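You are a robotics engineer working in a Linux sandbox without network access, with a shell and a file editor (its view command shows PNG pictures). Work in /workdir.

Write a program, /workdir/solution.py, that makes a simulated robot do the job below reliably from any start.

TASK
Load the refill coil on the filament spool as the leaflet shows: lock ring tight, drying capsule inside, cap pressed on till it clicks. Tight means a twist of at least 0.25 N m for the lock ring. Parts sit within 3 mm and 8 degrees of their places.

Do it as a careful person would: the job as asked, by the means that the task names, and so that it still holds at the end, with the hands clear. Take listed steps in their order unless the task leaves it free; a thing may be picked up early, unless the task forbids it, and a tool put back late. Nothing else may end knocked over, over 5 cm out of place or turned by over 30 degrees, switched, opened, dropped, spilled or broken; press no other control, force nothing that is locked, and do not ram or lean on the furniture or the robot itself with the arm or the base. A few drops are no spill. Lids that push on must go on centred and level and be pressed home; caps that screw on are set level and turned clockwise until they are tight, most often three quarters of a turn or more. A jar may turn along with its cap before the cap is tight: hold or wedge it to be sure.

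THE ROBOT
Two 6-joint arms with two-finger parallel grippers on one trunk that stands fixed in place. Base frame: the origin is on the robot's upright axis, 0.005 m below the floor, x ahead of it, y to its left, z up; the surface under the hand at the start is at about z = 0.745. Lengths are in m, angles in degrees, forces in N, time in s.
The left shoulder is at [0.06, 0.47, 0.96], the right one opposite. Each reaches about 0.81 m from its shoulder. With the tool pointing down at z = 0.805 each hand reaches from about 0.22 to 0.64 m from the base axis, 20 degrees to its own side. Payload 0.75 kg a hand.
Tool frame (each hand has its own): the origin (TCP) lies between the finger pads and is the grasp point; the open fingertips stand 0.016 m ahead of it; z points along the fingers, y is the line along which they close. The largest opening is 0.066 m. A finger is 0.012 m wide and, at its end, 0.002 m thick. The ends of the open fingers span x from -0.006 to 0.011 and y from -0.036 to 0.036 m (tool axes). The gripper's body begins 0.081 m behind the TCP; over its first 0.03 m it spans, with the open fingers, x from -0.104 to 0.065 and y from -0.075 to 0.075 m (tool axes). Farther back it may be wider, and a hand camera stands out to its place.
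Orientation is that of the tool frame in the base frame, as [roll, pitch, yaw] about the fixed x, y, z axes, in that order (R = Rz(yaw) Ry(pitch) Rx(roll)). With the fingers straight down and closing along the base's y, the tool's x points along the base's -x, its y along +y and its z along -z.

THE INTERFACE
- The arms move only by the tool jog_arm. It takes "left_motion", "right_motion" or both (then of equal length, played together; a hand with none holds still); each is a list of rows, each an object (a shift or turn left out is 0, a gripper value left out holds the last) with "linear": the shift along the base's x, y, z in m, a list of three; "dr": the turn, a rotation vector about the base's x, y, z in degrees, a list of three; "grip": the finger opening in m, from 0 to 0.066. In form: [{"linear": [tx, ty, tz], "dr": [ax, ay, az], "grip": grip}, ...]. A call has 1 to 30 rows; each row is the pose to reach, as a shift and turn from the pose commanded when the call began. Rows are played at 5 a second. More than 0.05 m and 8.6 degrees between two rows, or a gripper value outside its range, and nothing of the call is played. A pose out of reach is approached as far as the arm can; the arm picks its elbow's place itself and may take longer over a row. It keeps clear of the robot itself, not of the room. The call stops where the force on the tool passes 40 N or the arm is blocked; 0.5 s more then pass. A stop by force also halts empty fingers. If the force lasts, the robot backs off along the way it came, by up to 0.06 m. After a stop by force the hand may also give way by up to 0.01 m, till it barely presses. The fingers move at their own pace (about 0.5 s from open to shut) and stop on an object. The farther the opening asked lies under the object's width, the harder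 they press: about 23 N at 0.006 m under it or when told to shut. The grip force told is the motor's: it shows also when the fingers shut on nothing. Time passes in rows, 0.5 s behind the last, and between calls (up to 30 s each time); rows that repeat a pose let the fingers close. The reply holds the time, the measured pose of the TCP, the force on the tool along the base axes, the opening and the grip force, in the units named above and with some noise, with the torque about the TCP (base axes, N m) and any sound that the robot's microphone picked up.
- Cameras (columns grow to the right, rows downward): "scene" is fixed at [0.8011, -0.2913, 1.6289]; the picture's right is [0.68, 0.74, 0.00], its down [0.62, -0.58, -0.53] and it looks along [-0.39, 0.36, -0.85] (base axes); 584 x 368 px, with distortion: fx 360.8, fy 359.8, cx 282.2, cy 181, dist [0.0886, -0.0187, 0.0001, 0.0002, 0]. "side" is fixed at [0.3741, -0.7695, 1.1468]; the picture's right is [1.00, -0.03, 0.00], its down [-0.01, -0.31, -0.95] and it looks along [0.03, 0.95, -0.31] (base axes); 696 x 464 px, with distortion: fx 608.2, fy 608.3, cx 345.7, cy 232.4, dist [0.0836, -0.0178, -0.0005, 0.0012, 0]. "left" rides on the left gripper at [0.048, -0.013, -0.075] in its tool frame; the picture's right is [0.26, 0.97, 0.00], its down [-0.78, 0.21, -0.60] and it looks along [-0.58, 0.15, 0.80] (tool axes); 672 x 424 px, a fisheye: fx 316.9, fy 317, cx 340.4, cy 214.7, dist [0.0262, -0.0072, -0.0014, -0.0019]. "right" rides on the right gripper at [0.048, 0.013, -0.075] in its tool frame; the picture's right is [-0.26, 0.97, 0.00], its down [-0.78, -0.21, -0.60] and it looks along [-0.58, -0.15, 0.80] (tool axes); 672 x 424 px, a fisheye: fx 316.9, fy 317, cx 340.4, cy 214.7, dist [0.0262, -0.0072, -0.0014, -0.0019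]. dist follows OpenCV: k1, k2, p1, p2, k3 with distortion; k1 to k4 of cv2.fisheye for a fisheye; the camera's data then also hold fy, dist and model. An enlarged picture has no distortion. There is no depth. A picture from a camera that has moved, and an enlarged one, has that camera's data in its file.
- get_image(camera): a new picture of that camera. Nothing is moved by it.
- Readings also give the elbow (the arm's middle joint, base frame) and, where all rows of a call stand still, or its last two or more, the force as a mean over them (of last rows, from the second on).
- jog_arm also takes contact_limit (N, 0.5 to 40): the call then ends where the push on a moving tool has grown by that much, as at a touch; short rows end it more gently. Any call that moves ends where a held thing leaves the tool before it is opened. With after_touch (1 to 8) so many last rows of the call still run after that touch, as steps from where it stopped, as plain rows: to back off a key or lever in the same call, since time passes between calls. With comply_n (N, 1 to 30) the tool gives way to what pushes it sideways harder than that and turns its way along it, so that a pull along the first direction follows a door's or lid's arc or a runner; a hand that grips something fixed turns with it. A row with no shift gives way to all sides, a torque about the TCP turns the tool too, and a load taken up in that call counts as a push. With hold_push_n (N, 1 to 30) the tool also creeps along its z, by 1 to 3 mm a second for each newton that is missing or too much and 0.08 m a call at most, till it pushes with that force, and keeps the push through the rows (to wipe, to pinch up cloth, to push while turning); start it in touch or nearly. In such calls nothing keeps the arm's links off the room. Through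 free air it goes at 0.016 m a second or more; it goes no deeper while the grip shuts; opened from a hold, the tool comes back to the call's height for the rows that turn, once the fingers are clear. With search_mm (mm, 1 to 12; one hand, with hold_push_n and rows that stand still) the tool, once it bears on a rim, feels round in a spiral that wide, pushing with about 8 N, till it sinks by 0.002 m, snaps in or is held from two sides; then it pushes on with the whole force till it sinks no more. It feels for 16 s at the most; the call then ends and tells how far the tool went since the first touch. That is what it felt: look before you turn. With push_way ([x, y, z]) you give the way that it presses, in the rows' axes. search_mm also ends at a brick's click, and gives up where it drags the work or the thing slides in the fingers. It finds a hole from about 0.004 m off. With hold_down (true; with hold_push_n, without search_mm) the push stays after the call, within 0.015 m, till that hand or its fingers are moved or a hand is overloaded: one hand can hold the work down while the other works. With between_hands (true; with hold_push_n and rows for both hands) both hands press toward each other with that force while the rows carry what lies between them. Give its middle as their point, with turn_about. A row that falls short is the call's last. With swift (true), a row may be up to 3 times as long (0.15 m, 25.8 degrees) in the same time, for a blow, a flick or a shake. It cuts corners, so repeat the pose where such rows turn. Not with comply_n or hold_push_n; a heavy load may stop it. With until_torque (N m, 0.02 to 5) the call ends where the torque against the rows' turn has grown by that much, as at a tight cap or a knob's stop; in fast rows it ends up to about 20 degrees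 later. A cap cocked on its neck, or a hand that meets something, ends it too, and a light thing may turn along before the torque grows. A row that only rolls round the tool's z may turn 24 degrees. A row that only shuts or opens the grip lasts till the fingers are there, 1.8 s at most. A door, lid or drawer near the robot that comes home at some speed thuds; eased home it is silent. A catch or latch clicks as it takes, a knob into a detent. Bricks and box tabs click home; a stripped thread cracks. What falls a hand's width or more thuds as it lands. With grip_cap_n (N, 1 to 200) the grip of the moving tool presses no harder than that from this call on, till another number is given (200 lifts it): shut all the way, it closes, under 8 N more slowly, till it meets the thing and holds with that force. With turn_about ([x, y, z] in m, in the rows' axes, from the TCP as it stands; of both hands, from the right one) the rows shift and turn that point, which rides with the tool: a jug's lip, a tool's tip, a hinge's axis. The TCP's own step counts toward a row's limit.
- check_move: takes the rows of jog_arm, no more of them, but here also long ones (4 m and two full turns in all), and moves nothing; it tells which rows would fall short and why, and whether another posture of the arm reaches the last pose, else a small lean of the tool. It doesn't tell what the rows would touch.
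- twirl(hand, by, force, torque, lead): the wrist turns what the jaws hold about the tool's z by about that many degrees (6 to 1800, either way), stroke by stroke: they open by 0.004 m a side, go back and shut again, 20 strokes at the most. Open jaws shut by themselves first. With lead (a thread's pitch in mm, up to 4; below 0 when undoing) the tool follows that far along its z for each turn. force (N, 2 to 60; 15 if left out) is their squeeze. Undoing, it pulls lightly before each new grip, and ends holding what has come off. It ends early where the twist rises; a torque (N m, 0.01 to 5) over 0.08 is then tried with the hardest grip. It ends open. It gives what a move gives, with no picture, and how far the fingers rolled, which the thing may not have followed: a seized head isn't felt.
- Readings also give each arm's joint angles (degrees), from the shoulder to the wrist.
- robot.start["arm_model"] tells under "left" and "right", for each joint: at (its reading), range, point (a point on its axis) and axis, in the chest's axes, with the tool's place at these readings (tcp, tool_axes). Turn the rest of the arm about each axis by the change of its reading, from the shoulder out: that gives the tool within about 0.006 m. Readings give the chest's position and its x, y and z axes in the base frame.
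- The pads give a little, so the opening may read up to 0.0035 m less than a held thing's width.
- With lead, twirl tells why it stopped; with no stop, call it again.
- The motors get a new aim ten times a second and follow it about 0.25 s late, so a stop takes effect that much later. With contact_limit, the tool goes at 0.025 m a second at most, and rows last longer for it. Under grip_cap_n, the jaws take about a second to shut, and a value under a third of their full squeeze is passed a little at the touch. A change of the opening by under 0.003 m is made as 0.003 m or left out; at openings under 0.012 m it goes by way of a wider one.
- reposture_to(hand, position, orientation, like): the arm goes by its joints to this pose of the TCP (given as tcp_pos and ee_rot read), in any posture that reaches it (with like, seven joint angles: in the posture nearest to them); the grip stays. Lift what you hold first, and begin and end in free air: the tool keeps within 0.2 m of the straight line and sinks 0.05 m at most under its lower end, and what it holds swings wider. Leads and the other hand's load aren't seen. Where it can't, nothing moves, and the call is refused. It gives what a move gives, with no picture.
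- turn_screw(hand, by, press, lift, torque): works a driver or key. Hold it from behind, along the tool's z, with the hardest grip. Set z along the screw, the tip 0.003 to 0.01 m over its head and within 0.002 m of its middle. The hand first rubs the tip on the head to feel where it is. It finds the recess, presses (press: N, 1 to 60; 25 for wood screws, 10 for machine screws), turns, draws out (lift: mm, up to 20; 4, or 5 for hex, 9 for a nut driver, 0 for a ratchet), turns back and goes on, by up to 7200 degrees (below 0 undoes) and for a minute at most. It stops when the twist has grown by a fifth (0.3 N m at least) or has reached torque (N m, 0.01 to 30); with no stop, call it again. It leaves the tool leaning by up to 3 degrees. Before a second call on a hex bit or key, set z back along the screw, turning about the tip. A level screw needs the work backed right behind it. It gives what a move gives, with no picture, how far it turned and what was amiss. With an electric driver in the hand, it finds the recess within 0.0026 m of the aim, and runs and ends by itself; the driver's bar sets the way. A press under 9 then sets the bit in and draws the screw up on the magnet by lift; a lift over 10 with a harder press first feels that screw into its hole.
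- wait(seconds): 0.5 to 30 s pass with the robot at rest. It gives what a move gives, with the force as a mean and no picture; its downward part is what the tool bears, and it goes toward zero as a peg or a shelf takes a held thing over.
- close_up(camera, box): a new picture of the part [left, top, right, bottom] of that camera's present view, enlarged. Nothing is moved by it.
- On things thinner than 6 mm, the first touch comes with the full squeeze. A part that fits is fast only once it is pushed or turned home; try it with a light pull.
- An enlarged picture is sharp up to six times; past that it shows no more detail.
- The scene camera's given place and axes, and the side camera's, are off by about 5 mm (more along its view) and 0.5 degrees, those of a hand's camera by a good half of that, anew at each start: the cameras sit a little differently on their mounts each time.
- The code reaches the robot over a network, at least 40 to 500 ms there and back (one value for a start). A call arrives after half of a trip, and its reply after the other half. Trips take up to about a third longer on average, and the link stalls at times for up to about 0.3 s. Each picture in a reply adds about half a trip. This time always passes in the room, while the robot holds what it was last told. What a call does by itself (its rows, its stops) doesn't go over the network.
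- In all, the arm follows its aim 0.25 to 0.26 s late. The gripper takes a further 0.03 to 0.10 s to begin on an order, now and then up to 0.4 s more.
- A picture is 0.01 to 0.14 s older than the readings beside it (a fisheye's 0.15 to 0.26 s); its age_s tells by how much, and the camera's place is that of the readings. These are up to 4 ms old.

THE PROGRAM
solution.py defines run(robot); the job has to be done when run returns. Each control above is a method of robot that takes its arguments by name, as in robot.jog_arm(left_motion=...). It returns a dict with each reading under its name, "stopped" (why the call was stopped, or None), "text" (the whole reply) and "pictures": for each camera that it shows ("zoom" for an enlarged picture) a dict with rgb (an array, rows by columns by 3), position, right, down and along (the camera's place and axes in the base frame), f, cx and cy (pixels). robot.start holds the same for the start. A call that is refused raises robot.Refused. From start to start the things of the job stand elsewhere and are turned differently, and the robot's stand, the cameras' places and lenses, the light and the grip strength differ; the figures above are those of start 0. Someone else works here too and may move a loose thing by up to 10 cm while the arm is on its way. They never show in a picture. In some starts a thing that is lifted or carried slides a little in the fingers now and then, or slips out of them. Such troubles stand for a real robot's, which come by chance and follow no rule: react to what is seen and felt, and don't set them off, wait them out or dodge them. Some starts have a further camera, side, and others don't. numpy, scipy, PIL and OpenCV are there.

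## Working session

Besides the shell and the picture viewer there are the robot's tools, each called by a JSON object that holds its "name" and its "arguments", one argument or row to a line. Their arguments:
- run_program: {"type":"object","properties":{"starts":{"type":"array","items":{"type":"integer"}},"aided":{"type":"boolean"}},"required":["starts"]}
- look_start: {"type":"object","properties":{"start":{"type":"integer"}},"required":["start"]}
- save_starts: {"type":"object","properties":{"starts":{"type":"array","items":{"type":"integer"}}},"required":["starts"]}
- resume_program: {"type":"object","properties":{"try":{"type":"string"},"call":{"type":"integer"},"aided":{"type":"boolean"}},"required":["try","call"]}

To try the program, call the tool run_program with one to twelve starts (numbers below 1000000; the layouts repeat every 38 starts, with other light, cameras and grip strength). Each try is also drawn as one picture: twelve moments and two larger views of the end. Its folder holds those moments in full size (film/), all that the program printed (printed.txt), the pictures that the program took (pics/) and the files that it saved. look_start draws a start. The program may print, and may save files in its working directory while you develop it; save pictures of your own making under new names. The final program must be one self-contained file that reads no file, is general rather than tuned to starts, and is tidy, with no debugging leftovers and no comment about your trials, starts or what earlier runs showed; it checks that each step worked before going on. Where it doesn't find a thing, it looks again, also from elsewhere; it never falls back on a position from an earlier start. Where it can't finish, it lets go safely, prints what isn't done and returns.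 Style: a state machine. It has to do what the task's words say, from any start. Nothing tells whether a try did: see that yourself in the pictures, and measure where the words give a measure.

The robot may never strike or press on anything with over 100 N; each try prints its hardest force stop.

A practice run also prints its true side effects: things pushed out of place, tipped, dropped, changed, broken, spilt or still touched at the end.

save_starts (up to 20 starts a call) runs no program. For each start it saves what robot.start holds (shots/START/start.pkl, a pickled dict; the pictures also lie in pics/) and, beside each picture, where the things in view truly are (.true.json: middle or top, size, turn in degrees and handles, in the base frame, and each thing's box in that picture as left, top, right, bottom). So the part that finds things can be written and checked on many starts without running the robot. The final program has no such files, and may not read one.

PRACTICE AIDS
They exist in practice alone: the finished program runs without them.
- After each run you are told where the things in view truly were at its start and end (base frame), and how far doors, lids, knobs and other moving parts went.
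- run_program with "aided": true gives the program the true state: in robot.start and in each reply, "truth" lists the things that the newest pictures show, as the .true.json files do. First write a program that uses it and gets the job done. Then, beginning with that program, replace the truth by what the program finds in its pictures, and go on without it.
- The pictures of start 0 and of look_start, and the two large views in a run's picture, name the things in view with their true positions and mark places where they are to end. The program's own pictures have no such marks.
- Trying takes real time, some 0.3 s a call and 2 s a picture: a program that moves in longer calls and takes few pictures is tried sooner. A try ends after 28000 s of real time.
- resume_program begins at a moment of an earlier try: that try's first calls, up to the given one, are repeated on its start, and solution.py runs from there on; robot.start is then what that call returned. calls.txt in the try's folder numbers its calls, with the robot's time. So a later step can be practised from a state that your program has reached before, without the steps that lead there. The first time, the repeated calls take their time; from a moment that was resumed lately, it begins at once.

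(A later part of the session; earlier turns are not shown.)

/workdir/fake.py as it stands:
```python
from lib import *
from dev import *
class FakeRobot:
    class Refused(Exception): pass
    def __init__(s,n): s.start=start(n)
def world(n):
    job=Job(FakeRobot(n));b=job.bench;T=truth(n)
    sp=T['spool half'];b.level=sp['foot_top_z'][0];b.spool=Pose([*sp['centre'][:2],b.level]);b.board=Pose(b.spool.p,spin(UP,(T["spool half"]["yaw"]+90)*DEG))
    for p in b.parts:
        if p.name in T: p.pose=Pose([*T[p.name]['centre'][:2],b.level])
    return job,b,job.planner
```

```bash
cd /workdir && cat src/b_vision.py src/z_dev.py
```

```text
# ---------------------------------------------------------------------------------------------
# Pictures
# ---------------------------------------------------------------------------------------------

NOTHING, DARK, PALE, GREEN, BLUE, ORANGE, YELLOW, CARD = range(8)


def sample(image, uv):
    """Bilinear look-up at pixel places uv, an array of shape (rows, columns, 2)."""
    return cv2.remap(image, uv.astype(np.float32), None, cv2.INTER_LINEAR,
                     borderMode=cv2.BORDER_REPLICATE)


def chroma(rgb):
    """Red over green, blue over green and brightness, all as logarithms."""
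    logs = np.log(rgb + np.float32(8))
    return logs[..., 0] - logs[..., 1], logs[..., 2] - logs[..., 1], logs.mean(-1)


def likeness(rgb, colour):
    """How much each pixel looks like this colour, from 0 to 1."""
    red, blue, _ = chroma(rgb)
    if colour == GREEN:
        return ramp(red, -0.05, -0.25) * ramp(blue, 0, -0.2)
    if colour == BLUE:
        return ramp(blue - red, 0.25, 0.6) * ramp(blue, 0.1, 0.3)
    if colour == YELLOW:
        return ramp(-blue - 2 * red, 0.1, 0.5) * ramp(red, -0.15, -0.03) * ramp(blue, -0.3, -0.6)
    if colour == ORANGE:
        return ramp(red, 0.35, 0.6) * ramp(blue, -0.1, -0.4)
    return ramp(np.hypot(red, blue), 0.33, 0.13)


def leaning(rgb, colour):
    """A measure that is higher on a thing of this colour than on what lies round it."""
    red, blue, light = chroma(rgb)
    if colour == DARK:
        return -2 * np.hypot(red, blue) - 0.6 * light
    if colour == PALE:
        return -2 * np.hypot(red, blue) + 0.6 * light
    weights = {GREEN: (-1.3, -0.7), BLUE: (-0.5, 1), ORANGE: (1, -0.3), YELLOW: (-1.2, -1),
               CARD: (1.3, 0.5)}[colour]
    return weights[0] * red + weights[1] * blue


class View:
    """A picture with the pose of its camera (x right, y down, z along the view)."""

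    def __init__(self, picture):
        self.rgb = cv2.GaussianBlur(np.asarray(picture["rgb"], np.float32), (0, 0), 0.7)
        self.size = np.array(self.rgb.shape[1::-1])
        axes = np.column_stack([picture[k] for k in ("right", "down", "along")])
        self.pose = Pose(picture["position"], Rotation.from_matrix(axes).as_matrix())
        self.focal = np.array([picture["f"], picture.get("fy", picture["f"])], float)
        self.middle = np.array([picture["cx"], picture["cy"]], float) - 0.5
        self.model = picture.get("model")
        self.dist = picture.get("dist")
        self.clear = np.ones(self.rgb.shape[:2], np.uint8)

    def project(self, points):
        seen = self.pose.local(points)
        if self.model == "fisheye":
            off = norm(seen[..., :2]) + 1e-12
            angle = np.minimum(np.arctan2(off, seen[..., 2]), 1.5)
            bent = angle * np.polyval(np.r_[self.dist[::-1], 1], angle ** 2)
            flat = seen[..., :2] * (bent / off)[..., None]
        else:
            flat = seen[..., :2] / np.maximum(seen[..., 2:], 1e-3)
            if self.model == "radial":
                k1, k2, p1, p2 = self.dist[:4]
                r2 = np.minimum((flat ** 2).sum(-1, keepdims=True), 2)
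                skew = np.array([p2, p1])
                flat = flat * (1 + k1 * r2 + k2 * r2 ** 2 + 2 * flat @ skew[:, None]) + r2 * skew
        return flat * self.focal + self.middle

    def shows(self, uv, margin=3):
        """Which pixel places lie in the picture and are not covered by the robot's fingers."""
        inside = np.all((uv >= margin) & (uv <= self.size - 1 - margin), axis=-1)
        at = np.clip(uv, 0, self.size - 1).astype(int)
        return inside & (self.clear[at[..., 1], at[..., 0]] > 0)

    def box_round(self, points):
        """The part of the picture that holds these points, if it is worth enlarging."""
        uv = self.project(points)
        low = np.maximum(np.floor(uv.min(0)), 0)
        high = np.minimum(np.ceil(uv.max(0)), self.size)
        worth = np.all(high - low >= 16) and np.all(high - low <= self.size[1])
        return [int(v) for v in (*low, *high)] if worth else None

    def cover(self, corners):
        """Marks the picture of a convex body as covered."""
        ways = np.linspace(0, 1, 9)[:, None, None, None]
        points = (corners[:, None] * ways + corners[None] * (1 - ways)).reshape(-1, 3)
        points = points[self.pose.local(points)[:, 2] > 5 * MM]
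        if len(points) > 2:
            outline = cv2.convexHull(np.clip(self.project(points), -2e4, 2e4).astype(np.int32))
            cv2.fillConvexPoly(self.clear, outline, 0)


def take_picture(robot, camera, box=None):
    if box is None:
        return View(robot.get_image(camera=camera)["pictures"][camera])
    return View(robot.close_up(camera=camera, box=box)["pictures"]["zoom"])


# ---------------------------------------------------------------------------------------------
# Shapes and their edges
# ---------------------------------------------------------------------------------------------

@dataclass
class Edges:
    """Points on the visible edges of a shape, with the colours to either side."""
    points: np.ndarray
    along: np.ndarray
    inward: np.ndarray
    inner: np.ndarray
    outer: np.ndarray


class Turned:
    """A body of revolution.

    Each outline runs anticlockwise through corners (radius, height, colour of the next side),
    in millimetres.
    """
    CELL = 0.2 * MM
    MARCH = np.cumsum(np.linspace(0.7, 3.5, 70)) * MM

    def __init__(self, *outlines):
        self.outlines = [np.array(o, float) for o in outlines]
        self.radius, self.height = np.vstack(self.outlines)[:, :2].max(0) * MM
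        self.bottom = np.vstack(self.outlines)[:, 1].min() * MM
        self.pivot = UP * (self.bottom + self.height) / 2
        cells = (np.array([self.height, self.radius]) / self.CELL).astype(int) + 4
        self.section = np.zeros(cells, np.uint8)
        for outline in self.outlines:
            corners = np.round(outline[:, :2] * MM / self.CELL + (0, 1)).astype(np.int32)
            cv2.fillPoly(self.section, [corners], int(outline[0, 2]))
        solid = np.pad(self.section > 0, ((0, 0), (1, 0)), mode="edge")
        self.section[~ndimage.binary_erosion(solid, np.ones((3, 3)))[:, 1:]] = NOTHING

    def with_parts(self, parts):
        """This body with others set on its axis, each given as (shape, height)."""
        return Turned(*self.outlines, *[outline + (0, height / MM, 0) for shape, height in parts
                                        for outline in shape.outlines])

    def hull(self, margin=0):
        """Points on the two rims of a cylinder round the body."""
        out = spin(UP, np.arange(12) * 30 * DEG)[..., 0] * (self.radius + margin)
        return np.vstack([out + UP * (self.bottom - margin), out + UP * (self.height + margin)])

    def middle_of(self, colour):
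        """The height of the middle of all that has this colour."""
        return np.nonzero(self.section == colour)[0].mean() * self.CELL

    def colour_at(self, points):
        row = np.round(points[..., 2] / self.CELL).astype(int) + 1
        column = np.round(norm(points[..., :2]) / self.CELL).astype(int)
        rows, columns = self.section.shape
        return self.section[np.clip(row, 0, rows - 1), np.minimum(column, columns - 1)]

    def first_hit(self, points, ways):
        """The colour that each ray meets first."""
        met = self.colour_at(points[:, None] + ways[:, None] * self.MARCH[:, None])
        return met[np.arange(len(met)), (met > 0).argmax(1)]

    def rim_edges(self, outline, eye, step):
        """Edges along the corners of one outline."""
        for i, (radius, height, colour) in enumerate(outline * (MM, MM, 1)):
            if radius == 0:
                continue
            before = unit(outline[i, :2] - outline[i - 1, :2])
            after = unit(outline[(i + 1) % len(outline), :2] - outline[i, :2])
            angles = np.linspace(0, 2 * np.pi, int(np.clip(6.3 * radius / step, 16, 140)), False)
            out = np.column_stack([np.cos(angles), np.sin(angles), 0 * angles])
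            points = radius * out + height * UP
            sight = unit(eye - points)
            facing = [((side[1] * out - side[0] * UP) * sight).sum(1) for side in (before, after)]
            second = facing[1] > facing[0]
            inward = np.where(second[:, None], after[0] * out + after[1] * UP,
                              -before[0] * out - before[1] * UP)
            keep = np.maximum(*facing) > 0
            inner = np.where(second, colour, outline[i - 1, 2])
            yield [a[keep] for a in (points, np.cross(UP, out), inward, inner)]

    def wall_edges(self, outline, eye, step):
        """Edges where the line of sight grazes the outer walls of one outline."""
        for (radius, low, colour), (next_radius, high, _) in zip(
                outline * (MM, MM, 1), np.roll(outline, -1, 0) * MM):
            if radius != next_radius or high - low < 5 * MM or radius >= norm(eye[:2]):
                continue
            heights = np.linspace(low + MM, high - MM, int(np.clip((high - low) / step, 3, 40)))
            for side in (-1, 1):
                angle = np.arctan2(eye[1], eye[0]) + side * np.arccos(radius / norm(eye[:2]))
                out = np.tile([np.cos(angle), np.sin(angle), 0], (len(heights), 1))
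                yield [radius * out + heights[:, None] * UP, 0 * out + UP, -out,
                       np.full(len(heights), colour)]

    def edges(self, eye, step):
        pieces = [piece for outline in self.outlines for kind in (self.rim_edges, self.wall_edges)
                  for piece in kind(outline, eye, step)]
        points, along, inward, inner = [np.concatenate(a) for a in zip(*pieces)]
        keep = self.first_hit(points, unit(eye - points)) == NOTHING
        points, along, inward, inner = [a[keep] for a in (points, along, inward, inner)]
        away = unit(points - eye)
        aside = unit(np.cross(away, along))
        aside *= -np.sign((aside * inward).sum(1))[:, None]
        outer = self.first_hit(points + 0.6 * MM * aside - MM * away, away)
        return Edges(points, along, -aside, inner.astype(int), outer)


def profile(colour, *corners):
    return [(radius, height, colour) for radius, height in corners]


def tube(colour, inner, outer, low, high):
    return profile(colour, (inner, low), (outer, low), (outer, high), (inner, high))


WHEEL = Turned(
    tube(DARK, 63.8, 75, 0, 4),
    profile(DARK, (15, 0), (40.7, 0), (40.7, 4), (34.2, 4), (34.2, 11.8), (31.2, 14.8), (15, 14.8)))
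STEM = Turned(profile(PALE, (9.55, 14.8), (14.95, 14.8), (14.95, 76.6), (12.05, 76.6),
                      (12.05, 82.7), (10.85, 84), (9.55, 84)))
SPOOL = WHEEL.with_parts([(STEM, 0)])
COIL = Turned(tube(GREEN, 37.8, 70, 0, 40), tube(CARD, 34.9, 37.8, 0, 40))
FLANGE = Turned(
    tube(DARK, 63.9, 75, 8, 12),
    profile(DARK, (15.7, 0), (32, 0), (34, 2), (34, 8), (40.75, 8), (40.75, 12), (24.9, 12),
            (24.9, 24), (15.7, 24)))
RING = Turned(tube(BLUE, 15.4, 26.5, 0, 14))
CAPSULE = Turned(profile(ORANGE, (0, 0), (7.3, 0), (9, 1.7), (9, 50), (0, 50)),
                 profile(PALE, (0, 50), (9, 50), (9, 66.3), (7.3, 68), (0, 68)))
CAP = Turned(profile(YELLOW, (12.4, 0), (18, 0), (18, 24.6), (16, 26.7), (0, 26.7), (0, 23),
                     (12.4, 23)))
HOLDER = Turned(tube(CARD, 0, 40, 0, 16))     # all that the capsule's holder may hide


def straight_edges(lines, inner, outer):
    """Edges along lines, each given as (start, end, number of points, way into the body)."""
    pieces = []
    for start, end, count, inward in lines:
        points = start + np.linspace(0.15, 0.85, count)[:, None] * (end - start)
        pieces.append((points, 0 * points + unit(end - start), 0 * points + inward))
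    points, along, inward = [np.vstack(a) for a in zip(*pieces)]
    return Edges(points, along, inward, np.full(len(points), inner), np.full(len(points), outer))


class Board:
    """The top of the work board. Its origin is the spool's place on it."""
    CORNERS = np.array([(-215, -290, 0), (125, -290, 0), (125, 290, 0), (-215, 290, 0)]) * MM
    HOLDER = np.array([-135, 110, 0]) * MM
    pivot = np.zeros(3)
    radius = 0.3

    def edges(self, *_):
        lines = [(start, end, 60, np.cross(UP, unit(end - start)))
                 for start, end in zip(self.CORNERS, np.roll(self.CORNERS, -1, 0))]
        return straight_edges(lines, CARD, CARD)


class Fingers:
    """A hand's two fingers at some opening, in its tool frame."""
    # Straight edges that the hand's camera sees, in mm: ends, points on it, way into the finger.
    LINES = (((8.9, 2.9, 16), (15.2, 16.1, -15), 20, (-1, -1, 0)),
             ((9.5, 0.1, 17.1), (-0.5, 0, 16.7), 8, (0, 1, -1)),
             ((-1.2, 0.1, 16), (-12.4, 3.2, -15), 20, (0, 1, 0)))
    # Cross-sections in mm: x from, x to, y from, y to, z.
    SECTIONS = ((-1.5, 10, 0, 2.5, 17), (-19, 19, 4, 24, -28), (-27, 28, 5, 28, -43),
                (-27, 28, 6, 28, -60))
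    pivot = UP * 16 * MM
    radius = 30 * MM

    def __init__(self, opening):
        self.opening = opening

    def placed(self, points, side):
        return (np.array(points) * MM + Y * self.opening / 2) * (1, side, 1)

    def edges(self, *_):
        lines = [(*self.placed([start, end], side), count, np.multiply(inward, (1, side, 1)))
                 for side in (-1, 1) for start, end, count, inward in self.LINES]
        return straight_edges(lines, DARK, NOTHING)

    def pieces(self, margin=0):
        """The corners of the convex pieces that make up the fingers, grown by margin (mm)."""
        rims = [[(x, y, z + margin) for x in (x0 - margin, x1 + margin)
                 for y in (y0 - margin, y1 + margin)] for x0, x1, y0, y1, z in self.SECTIONS]
        return [self.placed(front + back, side) for side in (-1, 1)
                for front, back in zip(rims, rims[1:])]


# ---------------------------------------------------------------------------------------------
# Fitting a shape to the edges in pictures
# ---------------------------------------------------------------------------------------------

@dataclass
class Fit:
    pose: Pose
    support: float      # share of the expected edge points that were found
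    count: int          # edge points found
    colouring: float    # share of the edge points that have the shape's colour beside them
    error: float        # of the position, in its worst direction

    @property
    def certainty(self):
        """From 0 to 1: how sure it is that the shape is there and not something else."""
        return self.support * ramp(self.colouring, 0.05, 0.35) * ramp(self.count, 0, 70)

    @property
    def merit(self):
        return self.count * self.support ** 2 * self.colouring

    def good(self, support=0.45, count=40):
        return self.support >= support and self.count >= count


class Probes:
    """Short lines across a shape's expected edges in one view, and the edges found on them."""

    def __init__(self, view, shape, pose, reach, blockers):
        pivot = pose.apply(shape.pivot)
        scale = view.focal[0] / norm(pivot - view.pose.p)
        edges = shape.edges(pose.local(view.pose.p), 5 / scale)
        points = pose.apply(edges.points)
        keep = view.shows(view.project(points))
        for body, place in blockers:
            sight = unit(view.pose.p - points) @ place.R
            keep &= body.first_hit(place.local(points), sight) == NOTHING
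        self.count = int(keep.sum())
        self.view = view  # DEV
        if not self.count:
            return
        self.points = points = points[keep]
        self.uv = uv = view.project(points)
        along = unit(view.project(points + 1e-4 * edges.along[keep] @ pose.R.T) - uv)
        inward = view.project(points + 1e-4 * edges.inward[keep] @ pose.R.T) - uv
        across = along[:, ::-1] * (1, -1)
        across *= -np.sign((across * inward).sum(1))[:, None]
        self.across = across
        moves = [0 * points + e for e in np.eye(3)] + [np.cross(e, points - pivot)
                                                       for e in np.eye(3)]
        self.slopes = np.column_stack(
            [((view.project(points + 1e-5 * move) - uv) * across).sum(1) / 1e-5 for move in moves])
        self.reach = int(np.clip(reach * scale, 3, 110))
        inner = edges.inner[keep]
        self.strength = self.measure(view, along, inner, edges.outer[keep])
        beside = sample(view.rgb, (uv - 3 * across)[None])[0]
        self.colouring = sum(likeness(beside[inner == colour], colour).sum()
                             for colour in np.unique(inner))

    def measure(self, view, along, inner, outer):
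        """How well each place on each probe looks like the edge that is sought, from 0 to 1."""
        steps = np.arange(-self.reach - 3, self.reach + 4)
        places = self.uv[:, None] + steps[:, None] * self.across[:, None]
        strips = [sample(view.rgb, places + k * along[:, None]) for k in (-2, -1, 0, 1, 2)]
        rgb = sum(strips) / len(strips)
        light = rgb[:, 3:-3].mean(-1) + 30
        self.change = change = norm(rgb[:, 4:-2] - rgb[:, 2:-4])
        askew = norm(strips[3] - strips[1])[:, 3:-3]
        contrast = change / light
        strength = contrast ** 2 / (contrast ** 2 + 0.07 ** 2)
        strength *= ramp(askew / (change + 1), 0.9, 0.4)
        for colour in np.unique(inner[inner != outer]):
            rows = (inner == colour) & (outer != colour)
            measure = leaning(rgb[rows], colour)
            strength[rows] *= 0.15 + 0.85 * ramp(measure[:, :-6] - measure[:, 6:], -0.03, 0.25)
        strength[inner == outer] *= 0.6
        peak = change >= ndimage.maximum_filter1d(change, 3, axis=1)
        peak[:, [0, -1]] = False
        return strength * peak * view.shows(places[:, 3:-3])

    def peaks(self, most=6):
        """The offsets in pixels and the strengths of the best edges on each probe."""
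        best = np.argsort(-self.strength, axis=1)[:, :most]
        rows = np.arange(self.count)[:, None]
        at = np.clip(best, 1, 2 * self.reach - 1)
        left, here, right = (self.change[rows, at + k] for k in (-1, 0, 1))
        between = np.clip((right - left) / np.maximum(4 * here - 2 * left - 2 * right, 1e-6), -1, 1)
        return best + between - self.reach, self.strength[rows, best]


def best_guess(slopes, offsets, strengths, slack, spread, rng):
    """The small move that lays the most probes on an edge, out of many drawn at random."""
    odds = strengths.ravel() ** 2 + 1e-9
    rows, columns = np.divmod(rng.choice(odds.size, (500, 5), p=odds / odds.sum()),
                              strengths.shape[1])
    drawn = slopes[rows] * spread
    noise = np.eye(5) * (0.5 * slack[rows][:, None]) ** 2
    noise[::2, 3:, 3:] *= 1e6
    pulls = np.linalg.solve(drawn @ drawn.transpose(0, 2, 1) + noise,
                            offsets[rows, columns][..., None])
    moves = np.vstack([np.zeros(6), (drawn * pulls).sum(1)])
    some = rng.permutation(len(slopes))[:250]
    miss = (offsets[some] - ((moves * spread) @ slopes[some].T)[..., None]) / slack[some, None]
    scores = (strengths[some] / (1 + miss ** 2) ** 2).max(-1).mean(-1)
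    return moves[np.argmax(scores * np.exp(-0.008 * (moves ** 2).sum(1)))] * spread


def fit(shape, views, guess, spread, lean, blockers=()):
    """Fits a shape's pose to the views, from a guess that is good to about spread and lean."""
    rng = np.random.default_rng(0)
    prior = np.r_[np.broadcast_to(spread, 3), [lean] * 3]
    first = 2.5 * np.max(spread) + 2 * lean * shape.radius
    pose = guess
    for share in (1, 0.6, 0.3, 0.12, 0, 0):
        probes = [Probes(view, shape, pose, first * share, blockers) for view in views]
        probes = [p for p in probes if p.count]
        if sum(p.count for p in probes) < 12:
            return Fit(guess, 0, 0, 0, np.max(spread))
        slopes = np.vstack([p.slopes for p in probes])
        offsets, strengths = [np.vstack(a) for a in zip(*[p.peaks() for p in probes])]
        slack = np.concatenate([np.full(p.count, 1.3 + 0.06 * p.reach) for p in probes])
        pivot = pose.apply(shape.pivot)
        drift = np.r_[pivot - guess.apply(shape.pivot), turn_vector(pose.R @ guess.R.T)]
        move = np.zeros(6)
        if share:
            spreads = prior * np.repeat([share ** 0.5, share ** 0.3], 3)
            move = best_guess(slopes, offsets, strengths, slack, spreads, rng)
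        rows = np.arange(len(slopes))
        for _ in range(6):
            miss = (offsets - (slopes @ move)[:, None]) / slack[:, None]
            weights = strengths / (1 + miss ** 2) ** 2
            best = weights.argmax(1)
            weight = weights[rows, best] / slack ** 2
            stiffness = (slopes.T * weight) @ slopes + np.diag(prior ** -2)
            move = np.linalg.solve(
                stiffness, (slopes.T * weight) @ offsets[rows, best] - drift / prior ** 2)
        pose = pose.turned(turn(move[3:]), pivot).shifted(move[:3])
    found = (np.abs(miss[rows, best]) < 1.3) & (strengths[rows, best] > 0.2)
    colouring = sum(p.colouring for p in probes) / len(found)
    error = np.linalg.eigvalsh(np.linalg.inv(stiffness)[:3, :3])[-1] ** 0.5
    DEV['fit'] = (probes, found, offsets[rows, best], slopes @ move)  # DEV
    return Fit(pose, found.mean(), int(found.sum()), colouring, error)


import pickle
np.set_printoptions(precision=2, suppress=True, linewidth=200)
DEVLOG = []
DEV = {'n': 0, 'truth': {}, 'calls': 0, 'lines': []}
def dev_log(*a): DEV['lines'].append('%3d ' % DEV['calls'] + ' '.join(str(round(x, 3)) if isinstance(x, float) else str(x) for x in a))
def dev_reply(arm, reply):
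    DEVLOG.append((arm.side, arm.aim.copy(), arm.read.copy(), arm.offsets.copy(), {k: v for k, v in reply.items() if k != 'pictures'}, DEV['calls']))
    odd = [l for l in reply['text'].split('\n') if not l.startswith(('time', 'left_', 'right_', 'chest', 'stops so far', 'left joints', 'right joints')) or 'reach' in l]
    if odd or reply['stopped']: dev_log('   !!', reply['time'], arm.side, reply['stopped'], odd)
def dev_fit(name, views, f, ref=None):
    ims = []
    for view in views:
        im = np.clip(view.rgb[..., ::-1], 0, 255).astype(np.uint8).copy()
        e = cv2.morphologyEx(view.clear, cv2.MORPH_GRADIENT, np.ones((2, 2), np.uint8)); im[e > 0] = (255, 255, 0)
        if hasattr(f, 'debug'):
            probes, found, off, pred = f.debug; a = 0
            for p in probes:
                if p.view is view:
                    for uv, ac, ok, m in zip(p.uv, p.across, found[a:], pred[a:]):
                        cv2.circle(im, tuple(np.round((uv + ac * m) * 8).astype(int)), 12, (0, 255, 0) if ok else (255, 0, 255), -1, cv2.LINE_AA, 3)
                a += p.count
        ims.append(np.pad(im, ((0, max(v.rgb.shape[0] for v in views) - len(im)), (0, 0), (0, 0))))
    DEV['n'] += 1
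    cv2.imwrite('f%03d.jpg' % DEV['n'], np.hstack(ims))
    t = DEV['truth'].get({'stem': 'spool half', 'stack': 'spool half'}.get(name, name.replace('search ', '')))
    dev_log('  f%03d' % DEV['n'], name, 'sup %.2f n %d col %.2f err %.2f' % (f.support, f.count, f.colouring, f.error / MM), 'p', (f.pose.p - (0 if ref is None else ref.p)) / MM, 'lean', f.pose.axis[:2] / DEG,
            *(('T', t['centre'], t['tilt'], t['yaw']) if t else ()))
class Spy:
    def __init__(s, robot): s.robot = robot; s.start = robot.start; s.Refused = robot.Refused
    def __getattr__(s, name):
        def call(**kw):
            DEV['calls'] += 1
            r = getattr(s.robot, name)(**kw)
            for t in r.get('truth') or []: DEV['truth'][t['name']] = t
            return r
        return call
def dev_run(body, robot):
    import traceback
    try: body(Spy(robot))
    except Exception: dev_log(traceback.format_exc()); print(traceback.format_exc()[-600:])
    open('log.txt', 'w').write('\n'.join(DEV['lines']) + '\n'); pickle.dump(DEVLOG, open('log.pkl', 'wb'))


def dev_move(job):
    m = job.move
    dev_log('==', job.part.name, m.arm.side, 'cost', m.cost, 'tilt', angle_between(m.grasp.axis, -UP) / DEG, m.arm.chain.joints(m.pick) / DEG, 'from', job.part.pose.p / MM, job.part.pose.axis, *(() if m.stopover is None else ('STOPOVER', m.stopover.p / MM, m.stopover.axis)))

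_fit = fit
def fit(*a):
    DEV['fit'] = None; f = _fit(*a)
    if DEV['fit']: f.debug = DEV['fit']
    return f
_best = Bench.best_stance
def _bs(self, part, views, poses):
    fits = _best(self, part, views, poses)
    for view, found in zip(views, fits): dev_fit("search " + part.name, [view], found)
    return fits
Bench.best_stance = _bs
```

```bash
cd /workdir && ls runs | tail -5; ls runs/034* ; for s in 198 210; do d=$(ls -d runs/034*/*$s* 2>/dev/null); echo $d; cat $d/printed.txt | cut -c1-200 | head -8; grep -n "search refill" $d/log.txt | tail -3 | cut -c1-220; done; cat t_plan6.py
```

```text
034_start201
034_start203
034_start207
034_start210
034_start214
runs/034_start190:
calls.txt
f001.jpg
f002.jpg
f003.jpg
f004.jpg
f005.jpg
f006.jpg
f007.jpg
f008.jpg
f009.jpg
f010.jpg
f011.jpg
f012.jpg
f013.jpg
f014.jpg
f015.jpg
f016.jpg
f017.jpg
f018.jpg
f019.jpg
f020.jpg
f021.jpg
f022.jpg
f023.jpg
f024.jpg
f025.jpg
f026.jpg
f027.jpg
f028.jpg
f029.jpg
f030.jpg
f031.jpg
f032.jpg
f033.jpg
f034.jpg
f035.jpg
f036.jpg
f037.jpg
f038.jpg
f039.jpg
f040.jpg
f041.jpg
f042.jpg
f043.jpg
f044.jpg
f045.jpg
f046.jpg
f047.jpg
f048.jpg
f049.jpg
f050.jpg
f051.jpg
f052.jpg
f053.jpg
f054.jpg
f055.jpg
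f056.jpg
f057.jpg
f058.jpg
f059.jpg
f060.jpg
f061.jpg
f062.jpg
f063.jpg
f064.jpg
f065.jpg
f066.jpg
f067.jpg
f068.jpg
f069.jpg
f070.jpg
f071.jpg
f072.jpg
f073.jpg
f074.jpg
f075.jpg
f076.jpg
f077.jpg
f078.jpg
f079.jpg
f080.jpg
f081.jpg
f082.jpg
f083.jpg
f084.jpg
f085.jpg
f086.jpg
f087.jpg
f088.jpg
f089.jpg
f090.jpg
f091.jpg
f092.jpg
f093.jpg
f094.jpg
f095.jpg
f096.jpg
f097.jpg
f098.jpg
f099.jpg
f100.jpg
f101.jpg
f102.jpg
f103.jpg
f104.jpg
f105.jpg
f106.jpg
f107.jpg
f108.jpg
f109.jpg
f110.jpg
f111.jpg
f112.jpg
f113.jpg
f114.jpg
f115.jpg
f116.jpg
film
film.png
log.pkl
log.txt
pics
printed.txt
solution.py

runs/034_start191:
calls.txt
f001.jpg
f002.jpg
f003.jpg
f004.jpg
f005.jpg
f006.jpg
f007.jpg
f008.jpg
f009.jpg
f010.jpg
f011.jpg
f012.jpg
f013.jpg
f014.jpg
f015.jpg
f016.jpg
f017.jpg
f018.jpg
f019.jpg
f020.jpg
f021.jpg
f022.jpg
f023.jpg
f024.jpg
f025.jpg
f026.jpg
f027.jpg
f028.jpg
f029.jpg
f030.jpg
f031.jpg
f032.jpg
f033.jpg
f034.jpg
f035.jpg
f036.jpg
f037.jpg
f038.jpg
f039.jpg
f040.jpg
f041.jpg
f042.jpg
f043.jpg
f044.jpg
f045.jpg
f046.jpg
f047.jpg
f048.jpg
f049.jpg
f050.jpg
f051.jpg
f052.jpg
f053.jpg
f054.jpg
f055.jpg
f056.jpg
f057.jpg
f058.jpg
f059.jpg
f060.jpg
f061.jpg
f062.jpg
f063.jpg
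f064.jpg
f065.jpg
f066.jpg
f067.jpg
f068.jpg
f069.jpg
f070.jpg
f071.jpg
f072.jpg
f073.jpg
f074.jpg
f075.jpg
f076.jpg
f077.jpg
f078.jpg
f079.jpg
f080.jpg
f081.jpg
f082.jpg
f083.jpg
f084.jpg
f085.jpg
f086.jpg
f087.jpg
f088.jpg
f089.jpg
f090.jpg
f091.jpg
f092.jpg
f093.jpg
f094.jpg
f095.jpg
f096.jpg
f097.jpg
f098.jpg
f099.jpg
f100.jpg
f101.jpg
f102.jpg
f103.jpg
f104.jpg
f105.jpg
f106.jpg
f107.jpg
f108.jpg
f109.jpg
f110.jpg
f111.jpg
f112.jpg
f113.jpg
f114.jpg
f115.jpg
f116.jpg
f117.jpg
f118.jpg
f119.jpg
f120.jpg
f121.jpg
f122.jpg
f123.jpg
f124.jpg
f125.jpg
f126.jpg
f127.jpg
f128.jpg
f129.jpg
f130.jpg
f131.jpg
f132.jpg
f133.jpg
f134.jpg
f135.jpg
f136.jpg
f137.jpg
f138.jpg
f139.jpg
f140.jpg
f141.jpg
f142.jpg
f143.jpg
f144.jpg
f145.jpg
f146.jpg
f147.jpg
f148.jpg
f149.jpg
f150.jpg
f151.jpg
f152.jpg
f153.jpg
f154.jpg
f155.jpg
f156.jpg
f157.jpg
f158.jpg
f159.jpg
film
film.png
log.pkl
log.txt
pics
printed.txt
solution.py

runs/034_start192:
calls.txt
f001.jpg
f002.jpg
f003.jpg
f004.jpg
f005.jpg
f006.jpg
f007.jpg
f008.jpg
f009.jpg
f010.jpg
f011.jpg
f012.jpg
f013.jpg
f014.jpg
f015.jpg
f016.jpg
f017.jpg
f018.jpg
f019.jpg
f020.jpg
f021.jpg
f022.jpg
f023.jpg
f024.jpg
f025.jpg
f026.jpg
f027.jpg
f028.jpg
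f029.jpg
f030.jpg
f031.jpg
f032.jpg
f033.jpg
f034.jpg
f035.jpg
f036.jpg
f037.jpg
f038.jpg
f039.jpg
f040.jpg
f041.jpg
f042.jpg
f043.jpg
f044.jpg
f045.jpg
f046.jpg
f047.jpg
f048.jpg
f049.jpg
f050.jpg
f051.jpg
f052.jpg
f053.jpg
f054.jpg
f055.jpg
f056.jpg
f057.jpg
f058.jpg
f059.jpg
f060.jpg
f061.jpg
f062.jpg
f063.jpg
f064.jpg
f065.jpg
f066.jpg
f067.jpg
f068.jpg
f069.jpg
f070.jpg
f071.jpg
f072.jpg
f073.jpg
f074.jpg
f075.jpg
f076.jpg
f077.jpg
f078.jpg
f079.jpg
f080.jpg
f081.jpg
f082.jpg
f083.jpg
f084.jpg
f085.jpg
f086.jpg
f087.jpg
f088.jpg
f089.jpg
f090.jpg
f091.jpg
f092.jpg
f093.jpg
f094.jpg
f095.jpg
f096.jpg
f097.jpg
f098.jpg
f099.jpg
f100.jpg
f101.jpg
f102.jpg
f103.jpg
f104.jpg
f105.jpg
f106.jpg
f107.jpg
f108.jpg
f109.jpg
f110.jpg
f111.jpg
f112.jpg
f113.jpg
f114.jpg
f115.jpg
f116.jpg
f117.jpg
film
film.png
log.pkl
log.txt
pics
printed.txt
solution.py

runs/034_start193:
calls.txt
f001.jpg
f002.jpg
f003.jpg
f004.jpg
f005.jpg
f006.jpg
f007.jpg
f008.jpg
f009.jpg
f010.jpg
f011.jpg
f012.jpg
f013.jpg
f014.jpg
f015.jpg
f016.jpg
f017.jpg
f018.jpg
f019.jpg
f020.jpg
f021.jpg
f022.jpg
f023.jpg
f024.jpg
f025.jpg
f026.jpg
f027.jpg
f028.jpg
f029.jpg
f030.jpg
f031.jpg
f032.jpg
f033.jpg
f034.jpg
f035.jpg
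f036.jpg
f037.jpg
f038.jpg
f039.jpg
f040.jpg
f041.jpg
f042.jpg
f043.jpg
f044.jpg
f045.jpg
f046.jpg
f047.jpg
f048.jpg
f049.jpg
f050.jpg
f051.jpg
f052.jpg
f053.jpg
f054.jpg
f055.jpg
f056.jpg
f057.jpg
f058.jpg
f059.jpg
f060.jpg
f061.jpg
f062.jpg
f063.jpg
f064.jpg
f065.jpg
f066.jpg
f067.jpg
f068.jpg
f069.jpg
f070.jpg
f071.jpg
f072.jpg
f073.jpg
f074.jpg
f075.jpg
f076.jpg
f077.jpg
f078.jpg
f079.jpg
f080.jpg
f081.jpg
f082.jpg
f083.jpg
f084.jpg
f085.jpg
f086.jpg
f087.jpg
f088.jpg
f089.jpg
f090.jpg
f091.jpg
f092.jpg
f093.jpg
f094.jpg
f095.jpg
f096.jpg
f097.jpg
f098.jpg
f099.jpg
f100.jpg
f101.jpg
f102.jpg
f103.jpg
f104.jpg
f105.jpg
f106.jpg
f107.jpg
f108.jpg
f109.jpg
f110.jpg
f111.jpg
f112.jpg
f113.jpg
f114.jpg
f115.jpg
f116.jpg
f117.jpg
f118.jpg
f119.jpg
f120.jpg
f121.jpg
f122.jpg
f123.jpg
f124.jpg
f125.jpg
f126.jpg
f127.jpg
f128.jpg
f129.jpg
f130.jpg
f131.jpg
f132.jpg
f133.jpg
f134.jpg
f135.jpg
f136.jpg
f137.jpg
f138.jpg
f139.jpg
f140.jpg
f141.jpg
f142.jpg
f143.jpg
f144.jpg
f145.jpg
f146.jpg
f147.jpg
f148.jpg
f149.jpg
f150.jpg
f151.jpg
f152.jpg
f153.jpg
f154.jpg
f155.jpg
f156.jpg
f157.jpg
f158.jpg
f159.jpg
film
film.png
log.pkl
log.txt
pics
printed.txt
solution.py

runs/034_start194:
calls.txt
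f001.jpg
f002.jpg
f003.jpg
f004.jpg
f005.jpg
f006.jpg
f007.jpg
f008.jpg
f009.jpg
f010.jpg
f011.jpg
f012.jpg
f013.jpg
f014.jpg
f015.jpg
f016.jpg
f017.jpg
f018.jpg
f019.jpg
f020.jpg
f021.jpg
f022.jpg
f023.jpg
f024.jpg
f025.jpg
f026.jpg
f027.jpg
f028.jpg
f029.jpg
f030.jpg
f031.jpg
f032.jpg
f033.jpg
f034.jpg
f035.jpg
f036.jpg
f037.jpg
f038.jpg
f039.jpg
f040.jpg
f041.jpg
f042.jpg
f043.jpg
f044.jpg
f045.jpg
f046.jpg
f047.jpg
f048.jpg
f049.jpg
f050.jpg
f051.jpg
f052.jpg
f053.jpg
f054.jpg
f055.jpg
f056.jpg
f057.jpg
f058.jpg
f059.jpg
f060.jpg
f061.jpg
f062.jpg
f063.jpg
f064.jpg
f065.jpg
f066.jpg
f067.jpg
f068.jpg
f069.jpg
f070.jpg
f071.jpg
f072.jpg
f073.jpg
f074.jpg
f075.jpg
f076.jpg
f077.jpg
f078.jpg
f079.jpg
f080.jpg
f081.jpg
f082.jpg
f083.jpg
f084.jpg
f085.jpg
f086.jpg
f087.jpg
f088.jpg
f089.jpg
f090.jpg
f091.jpg
f092.jpg
f093.jpg
f094.jpg
f095.jpg
f096.jpg
f097.jpg
f098.jpg
f099.jpg
f100.jpg
f101.jpg
f102.jpg
f103.jpg
f104.jpg
f105.jpg
f106.jpg
f107.jpg
f108.jpg
f109.jpg
f110.jpg
f111.jpg
f112.jpg
f113.jpg
f114.jpg
f115.jpg
f116.jpg
film
film.png
log.pkl
log.txt
pics
printed.txt
solution.py

runs/034_start198:
calls.txt
f001.jpg
f002.jpg
f003.jpg
f004.jpg
f005.jpg
f006.jpg
f007.jpg
f008.jpg
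f009.jpg
f010.jpg
f011.jpg
f012.jpg
f013.jpg
f014.jpg
f015.jpg
f016.jpg
f017.jpg
f018.jpg
f019.jpg
f020.jpg
f021.jpg
f022.jpg
f023.jpg
f024.jpg
f025.jpg
f026.jpg
f027.jpg
f028.jpg
f029.jpg
f030.jpg
f031.jpg
f032.jpg
f033.jpg
f034.jpg
f035.jpg
f036.jpg
f037.jpg
f038.jpg
f039.jpg
f040.jpg
f041.jpg
f042.jpg
f043.jpg
f044.jpg
f045.jpg
f046.jpg
f047.jpg
f048.jpg
f049.jpg
f050.jpg
f051.jpg
f052.jpg
f053.jpg
f054.jpg
f055.jpg
f056.jpg
f057.jpg
f058.jpg
f059.jpg
f060.jpg
f061.jpg
f062.jpg
f063.jpg
f064.jpg
f065.jpg
f066.jpg
f067.jpg
f068.jpg
f069.jpg
f070.jpg
f071.jpg
f072.jpg
f073.jpg
f074.jpg
f075.jpg
f076.jpg
f077.jpg
f078.jpg
f079.jpg
f080.jpg
f081.jpg
f082.jpg
f083.jpg
f084.jpg
f085.jpg
f086.jpg
f087.jpg
f088.jpg
f089.jpg
f090.jpg
f091.jpg
f092.jpg
f093.jpg
f094.jpg
f095.jpg
f096.jpg
f097.jpg
f098.jpg
f099.jpg
f100.jpg
f101.jpg
f102.jpg
f103.jpg
f104.jpg
f105.jpg
f106.jpg
f107.jpg
f108.jpg
f109.jpg
f110.jpg
f111.jpg
f112.jpg
f113.jpg
f114.jpg
f115.jpg
f116.jpg
f117.jpg
f118.jpg
f119.jpg
f120.jpg
f121.jpg
f122.jpg
f123.jpg
f124.jpg
f125.jpg
f126.jpg
f127.jpg
f128.jpg
f129.jpg
f130.jpg
f131.jpg
f132.jpg
f133.jpg
f134.jpg
f135.jpg
f136.jpg
f137.jpg
f138.jpg
f139.jpg
f140.jpg
f141.jpg
f142.jpg
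f143.jpg
f144.jpg
f145.jpg
f146.jpg
f147.jpg
f148.jpg
f149.jpg
f150.jpg
f151.jpg
f152.jpg
f153.jpg
f154.jpg
f155.jpg
f156.jpg
f157.jpg
f158.jpg
f159.jpg
f160.jpg
f161.jpg
f162.jpg
f163.jpg
f164.jpg
f165.jpg
f166.jpg
f167.jpg
f168.jpg
f169.jpg
f170.jpg
f171.jpg
f172.jpg
f173.jpg
f174.jpg
f175.jpg
f176.jpg
f177.jpg
f178.jpg
f179.jpg
f180.jpg
f181.jpg
f182.jpg
f183.jpg
f184.jpg
f185.jpg
f186.jpg
f187.jpg
f188.jpg
f189.jpg
f190.jpg
f191.jpg
f192.jpg
f193.jpg
f194.jpg
f195.jpg
f196.jpg
f197.jpg
f198.jpg
f199.jpg
f200.jpg
f201.jpg
f202.jpg
f203.jpg
f204.jpg
f205.jpg
f206.jpg
f207.jpg
f208.jpg
f209.jpg
f210.jpg
f211.jpg
f212.jpg
film
film.png
log.pkl
log.txt
pics
printed.txt
solution.py

runs/034_start199:
calls.txt
f001.jpg
f002.jpg
f003.jpg
f004.jpg
f005.jpg
f006.jpg
f007.jpg
f008.jpg
f009.jpg
f010.jpg
f011.jpg
f012.jpg
f013.jpg
f014.jpg
f015.jpg
f016.jpg
f017.jpg
f018.jpg
f019.jpg
f020.jpg
f021.jpg
f022.jpg
f023.jpg
f024.jpg
f025.jpg
f026.jpg
f027.jpg
f028.jpg
f029.jpg
f030.jpg
f031.jpg
f032.jpg
f033.jpg
f034.jpg
f035.jpg
f036.jpg
f037.jpg
f038.jpg
f039.jpg
f040.jpg
f041.jpg
f042.jpg
f043.jpg
f044.jpg
f045.jpg
f046.jpg
f047.jpg
f048.jpg
f049.jpg
f050.jpg
f051.jpg
f052.jpg
f053.jpg
f054.jpg
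f055.jpg
f056.jpg
f057.jpg
f058.jpg
f059.jpg
f060.jpg
f061.jpg
f062.jpg
f063.jpg
f064.jpg
f065.jpg
f066.jpg
f067.jpg
f068.jpg
f069.jpg
f070.jpg
f071.jpg
f072.jpg
f073.jpg
f074.jpg
f075.jpg
f076.jpg
f077.jpg
f078.jpg
f079.jpg
f080.jpg
f081.jpg
f082.jpg
f083.jpg
f084.jpg
f085.jpg
f086.jpg
f087.jpg
f088.jpg
f089.jpg
f090.jpg
f091.jpg
f092.jpg
f093.jpg
f094.jpg
f095.jpg
f096.jpg
f097.jpg
f098.jpg
f099.jpg
f100.jpg
f101.jpg
f102.jpg
f103.jpg
f104.jpg
f105.jpg
f106.jpg
f107.jpg
f108.jpg
f109.jpg
f110.jpg
f111.jpg
f112.jpg
f113.jpg
f114.jpg
film
film.png
log.pkl
log.txt
pics
printed.txt
solution.py

runs/034_start201:
calls.txt
f001.jpg
f002.jpg
f003.jpg
f004.jpg
f005.jpg
f006.jpg
f007.jpg
f008.jpg
f009.jpg
f010.jpg
f011.jpg
f012.jpg
f013.jpg
f014.jpg
f015.jpg
f016.jpg
f017.jpg
f018.jpg
f019.jpg
f020.jpg
f021.jpg
f022.jpg
f023.jpg
f024.jpg
f025.jpg
f026.jpg
f027.jpg
f028.jpg
f029.jpg
f030.jpg
f031.jpg
f032.jpg
f033.jpg
f034.jpg
f035.jpg
f036.jpg
f037.jpg
f038.jpg
f039.jpg
f040.jpg
f041.jpg
f042.jpg
f043.jpg
f044.jpg
f045.jpg
f046.jpg
f047.jpg
f048.jpg
f049.jpg
f050.jpg
f051.jpg
f052.jpg
f053.jpg
f054.jpg
f055.jpg
f056.jpg
f057.jpg
f058.jpg
f059.jpg
f060.jpg
f061.jpg
f062.jpg
f063.jpg
f064.jpg
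f065.jpg
f066.jpg
f067.jpg
f068.jpg
f069.jpg
f070.jpg
f071.jpg
f072.jpg
f073.jpg
f074.jpg
f075.jpg
f076.jpg
f077.jpg
f078.jpg
f079.jpg
f080.jpg
f081.jpg
f082.jpg
f083.jpg
f084.jpg
f085.jpg
f086.jpg
f087.jpg
f088.jpg
f089.jpg
f090.jpg
f091.jpg
f092.jpg
f093.jpg
f094.jpg
f095.jpg
f096.jpg
f097.jpg
f098.jpg
f099.jpg
f100.jpg
f101.jpg
f102.jpg
f103.jpg
f104.jpg
f105.jpg
f106.jpg
f107.jpg
f108.jpg
f109.jpg
f110.jpg
f111.jpg
f112.jpg
f113.jpg
f114.jpg
f115.jpg
f116.jpg
f117.jpg
f118.jpg
f119.jpg
f120.jpg
f121.jpg
f122.jpg
f123.jpg
f124.jpg
f125.jpg
f126.jpg
f127.jpg
f128.jpg
f129.jpg
f130.jpg
f131.jpg
f132.jpg
f133.jpg
f134.jpg
film
film.png
log.pkl
log.txt
pics
printed.txt
solution.py

runs/034_start203:
calls.txt
f001.jpg
f002.jpg
f003.jpg
f004.jpg
f005.jpg
f006.jpg
f007.jpg
f008.jpg
f009.jpg
f010.jpg
f011.jpg
f012.jpg
f013.jpg
f014.jpg
f015.jpg
f016.jpg
f017.jpg
f018.jpg
f019.jpg
f020.jpg
f021.jpg
f022.jpg
f023.jpg
f024.jpg
f025.jpg
f026.jpg
f027.jpg
f028.jpg
f029.jpg
f030.jpg
f031.jpg
f032.jpg
f033.jpg
f034.jpg
f035.jpg
f036.jpg
f037.jpg
f038.jpg
f039.jpg
f040.jpg
f041.jpg
f042.jpg
f043.jpg
f044.jpg
f045.jpg
f046.jpg
f047.jpg
f048.jpg
f049.jpg
f050.jpg
f051.jpg
f052.jpg
f053.jpg
f054.jpg
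f055.jpg
f056.jpg
f057.jpg
f058.jpg
f059.jpg
f060.jpg
f061.jpg
f062.jpg
f063.jpg
f064.jpg
f065.jpg
f066.jpg
f067.jpg
f068.jpg
f069.jpg
f070.jpg
f071.jpg
f072.jpg
f073.jpg
f074.jpg
f075.jpg
f076.jpg
f077.jpg
f078.jpg
f079.jpg
f080.jpg
f081.jpg
f082.jpg
f083.jpg
f084.jpg
f085.jpg
f086.jpg
f087.jpg
f088.jpg
f089.jpg
f090.jpg
f091.jpg
f092.jpg
f093.jpg
f094.jpg
f095.jpg
f096.jpg
f097.jpg
f098.jpg
f099.jpg
f100.jpg
f101.jpg
f102.jpg
f103.jpg
f104.jpg
f105.jpg
f106.jpg
f107.jpg
f108.jpg
f109.jpg
f110.jpg
f111.jpg
f112.jpg
f113.jpg
f114.jpg
f115.jpg
f116.jpg
f117.jpg
f118.jpg
f119.jpg
film
film.png
log.pkl
log.txt
pics
printed.txt
solution.py

runs/034_start207:
calls.txt
f001.jpg
f002.jpg
f003.jpg
f004.jpg
f005.jpg
f006.jpg
f007.jpg
f008.jpg
f009.jpg
f010.jpg
f011.jpg
f012.jpg
f013.jpg
f014.jpg
f015.jpg
f016.jpg
f017.jpg
f018.jpg
f019.jpg
f020.jpg
f021.jpg
f022.jpg
f023.jpg
f024.jpg
f025.jpg
f026.jpg
f027.jpg
f028.jpg
f029.jpg
f030.jpg
f031.jpg
f032.jpg
f033.jpg
f034.jpg
f035.jpg
f036.jpg
f037.jpg
f038.jpg
f039.jpg
f040.jpg
f041.jpg
f042.jpg
f043.jpg
f044.jpg
f045.jpg
f046.jpg
f047.jpg
f048.jpg
f049.jpg
f050.jpg
f051.jpg
f052.jpg
f053.jpg
f054.jpg
f055.jpg
f056.jpg
f057.jpg
f058.jpg
f059.jpg
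f060.jpg
f061.jpg
f062.jpg
f063.jpg
f064.jpg
f065.jpg
f066.jpg
f067.jpg
f068.jpg
f069.jpg
f070.jpg
f071.jpg
f072.jpg
f073.jpg
f074.jpg
f075.jpg
f076.jpg
f077.jpg
f078.jpg
f079.jpg
f080.jpg
f081.jpg
f082.jpg
f083.jpg
f084.jpg
f085.jpg
f086.jpg
f087.jpg
f088.jpg
f089.jpg
f090.jpg
f091.jpg
f092.jpg
f093.jpg
f094.jpg
f095.jpg
f096.jpg
f097.jpg
f098.jpg
f099.jpg
f100.jpg
f101.jpg
f102.jpg
f103.jpg
f104.jpg
f105.jpg
f106.jpg
f107.jpg
f108.jpg
f109.jpg
f110.jpg
f111.jpg
f112.jpg
f113.jpg
f114.jpg
f115.jpg
f116.jpg
f117.jpg
f118.jpg
f119.jpg
f120.jpg
f121.jpg
f122.jpg
f123.jpg
f124.jpg
f125.jpg
f126.jpg
f127.jpg
f128.jpg
f129.jpg
f130.jpg
f131.jpg
f132.jpg
f133.jpg
film
film.png
log.pkl
log.txt
pics
printed.txt
solution.py

runs/034_start210:
calls.txt
f001.jpg
f002.jpg
f003.jpg
f004.jpg
f005.jpg
f006.jpg
f007.jpg
f008.jpg
f009.jpg
f010.jpg
f011.jpg
f012.jpg
f013.jpg
f014.jpg
f015.jpg
f016.jpg
f017.jpg
f018.jpg
f019.jpg
f020.jpg
f021.jpg
f022.jpg
f023.jpg
f024.jpg
f025.jpg
f026.jpg
f027.jpg
f028.jpg
f029.jpg
f030.jpg
f031.jpg
f032.jpg
f033.jpg
f034.jpg
f035.jpg
f036.jpg
f037.jpg
f038.jpg
f039.jpg
f040.jpg
f041.jpg
f042.jpg
f043.jpg
f044.jpg
f045.jpg
f046.jpg
f047.jpg
f048.jpg
f049.jpg
f050.jpg
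f051.jpg
f052.jpg
f053.jpg
f054.jpg
f055.jpg
f056.jpg
f057.jpg
f058.jpg
f059.jpg
f060.jpg
f061.jpg
f062.jpg
f063.jpg
f064.jpg
f065.jpg
f066.jpg
f067.jpg
f068.jpg
f069.jpg
f070.jpg
f071.jpg
f072.jpg
f073.jpg
f074.jpg
f075.jpg
f076.jpg
f077.jpg
f078.jpg
f079.jpg
f080.jpg
f081.jpg
f082.jpg
f083.jpg
f084.jpg
f085.jpg
f086.jpg
f087.jpg
f088.jpg
f089.jpg
f090.jpg
f091.jpg
f092.jpg
f093.jpg
f094.jpg
f095.jpg
f096.jpg
f097.jpg
f098.jpg
f099.jpg
f100.jpg
f101.jpg
f102.jpg
f103.jpg
f104.jpg
f105.jpg
f106.jpg
f107.jpg
f108.jpg
f109.jpg
f110.jpg
f111.jpg
f112.jpg
f113.jpg
f114.jpg
f115.jpg
f116.jpg
f117.jpg
f118.jpg
f119.jpg
f120.jpg
f121.jpg
f122.jpg
f123.jpg
f124.jpg
f125.jpg
f126.jpg
f127.jpg
f128.jpg
f129.jpg
f130.jpg
f131.jpg
f132.jpg
f133.jpg
f134.jpg
f135.jpg
f136.jpg
f137.jpg
f138.jpg
f139.jpg
f140.jpg
f141.jpg
f142.jpg
f143.jpg
f144.jpg
f145.jpg
f146.jpg
f147.jpg
f148.jpg
f149.jpg
f150.jpg
f151.jpg
f152.jpg
f153.jpg
f154.jpg
f155.jpg
f156.jpg
f157.jpg
f158.jpg
f159.jpg
f160.jpg
f161.jpg
f162.jpg
f163.jpg
f164.jpg
f165.jpg
film
film.png
log.pkl
log.txt
pics
printed.txt
solution.py

runs/034_start214:
calls.txt
f001.jpg
f002.jpg
f003.jpg
f004.jpg
f005.jpg
f006.jpg
f007.jpg
f008.jpg
f009.jpg
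f010.jpg
f011.jpg
f012.jpg
f013.jpg
f014.jpg
f015.jpg
f016.jpg
f017.jpg
f018.jpg
f019.jpg
f020.jpg
f021.jpg
f022.jpg
f023.jpg
f024.jpg
f025.jpg
f026.jpg
f027.jpg
f028.jpg
f029.jpg
f030.jpg
f031.jpg
f032.jpg
f033.jpg
f034.jpg
f035.jpg
f036.jpg
f037.jpg
f038.jpg
f039.jpg
f040.jpg
f041.jpg
f042.jpg
f043.jpg
f044.jpg
f045.jpg
f046.jpg
f047.jpg
f048.jpg
f049.jpg
f050.jpg
f051.jpg
f052.jpg
f053.jpg
f054.jpg
f055.jpg
f056.jpg
f057.jpg
f058.jpg
f059.jpg
f060.jpg
f061.jpg
f062.jpg
f063.jpg
f064.jpg
f065.jpg
f066.jpg
f067.jpg
f068.jpg
f069.jpg
f070.jpg
f071.jpg
f072.jpg
f073.jpg
f074.jpg
f075.jpg
f076.jpg
f077.jpg
f078.jpg
f079.jpg
f080.jpg
f081.jpg
f082.jpg
f083.jpg
f084.jpg
f085.jpg
f086.jpg
f087.jpg
f088.jpg
f089.jpg
f090.jpg
f091.jpg
f092.jpg
f093.jpg
f094.jpg
f095.jpg
f096.jpg
f097.jpg
f098.jpg
f099.jpg
f100.jpg
f101.jpg
f102.jpg
f103.jpg
f104.jpg
f105.jpg
f106.jpg
f107.jpg
f108.jpg
f109.jpg
f110.jpg
f111.jpg
f112.jpg
f113.jpg
f114.jpg
f115.jpg
f116.jpg
f117.jpg
f118.jpg
f119.jpg
f120.jpg
f121.jpg
f122.jpg
f123.jpg
f124.jpg
f125.jpg
f126.jpg
f127.jpg
f128.jpg
f129.jpg
f130.jpg
f131.jpg
f132.jpg
f133.jpg
f134.jpg
f135.jpg
f136.jpg
f137.jpg
f138.jpg
f139.jpg
f140.jpg
f141.jpg
f142.jpg
f143.jpg
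f144.jpg
f145.jpg
f146.jpg
f147.jpg
f148.jpg
f149.jpg
film
film.png
log.pkl
log.txt
pics
printed.txt
solution.py
runs/034_start198/f198.jpg
runs/034_start198/f210.jpg
from fake import *
for n in range(28):
    job,b,pl=world(n);out=[]
    for k,part in enumerate(b.parts):
        b.mounted=b.parts[:k]
        try:
            m=pl.transfer(part);out.append('%s%.1f%s'%(m.arm.side[0],m.cost,' stop %s'%(b.board.local(m.stopover.p)[:2]/MM) if m.stopover else ''))
        except Setback: out.append('FAIL')
    print(n,' | '.join(out),flush=True)cat: runs/034_start198/f198.jpg/printed.txt: Not a directory
grep: runs/034_start198/f198.jpg/log.txt: Not a directory
cat: runs/034_start198/f210.jpg/printed.txt: Not a directory
grep: runs/034_start198/f210.jpg/log.txt: Not a directory
```

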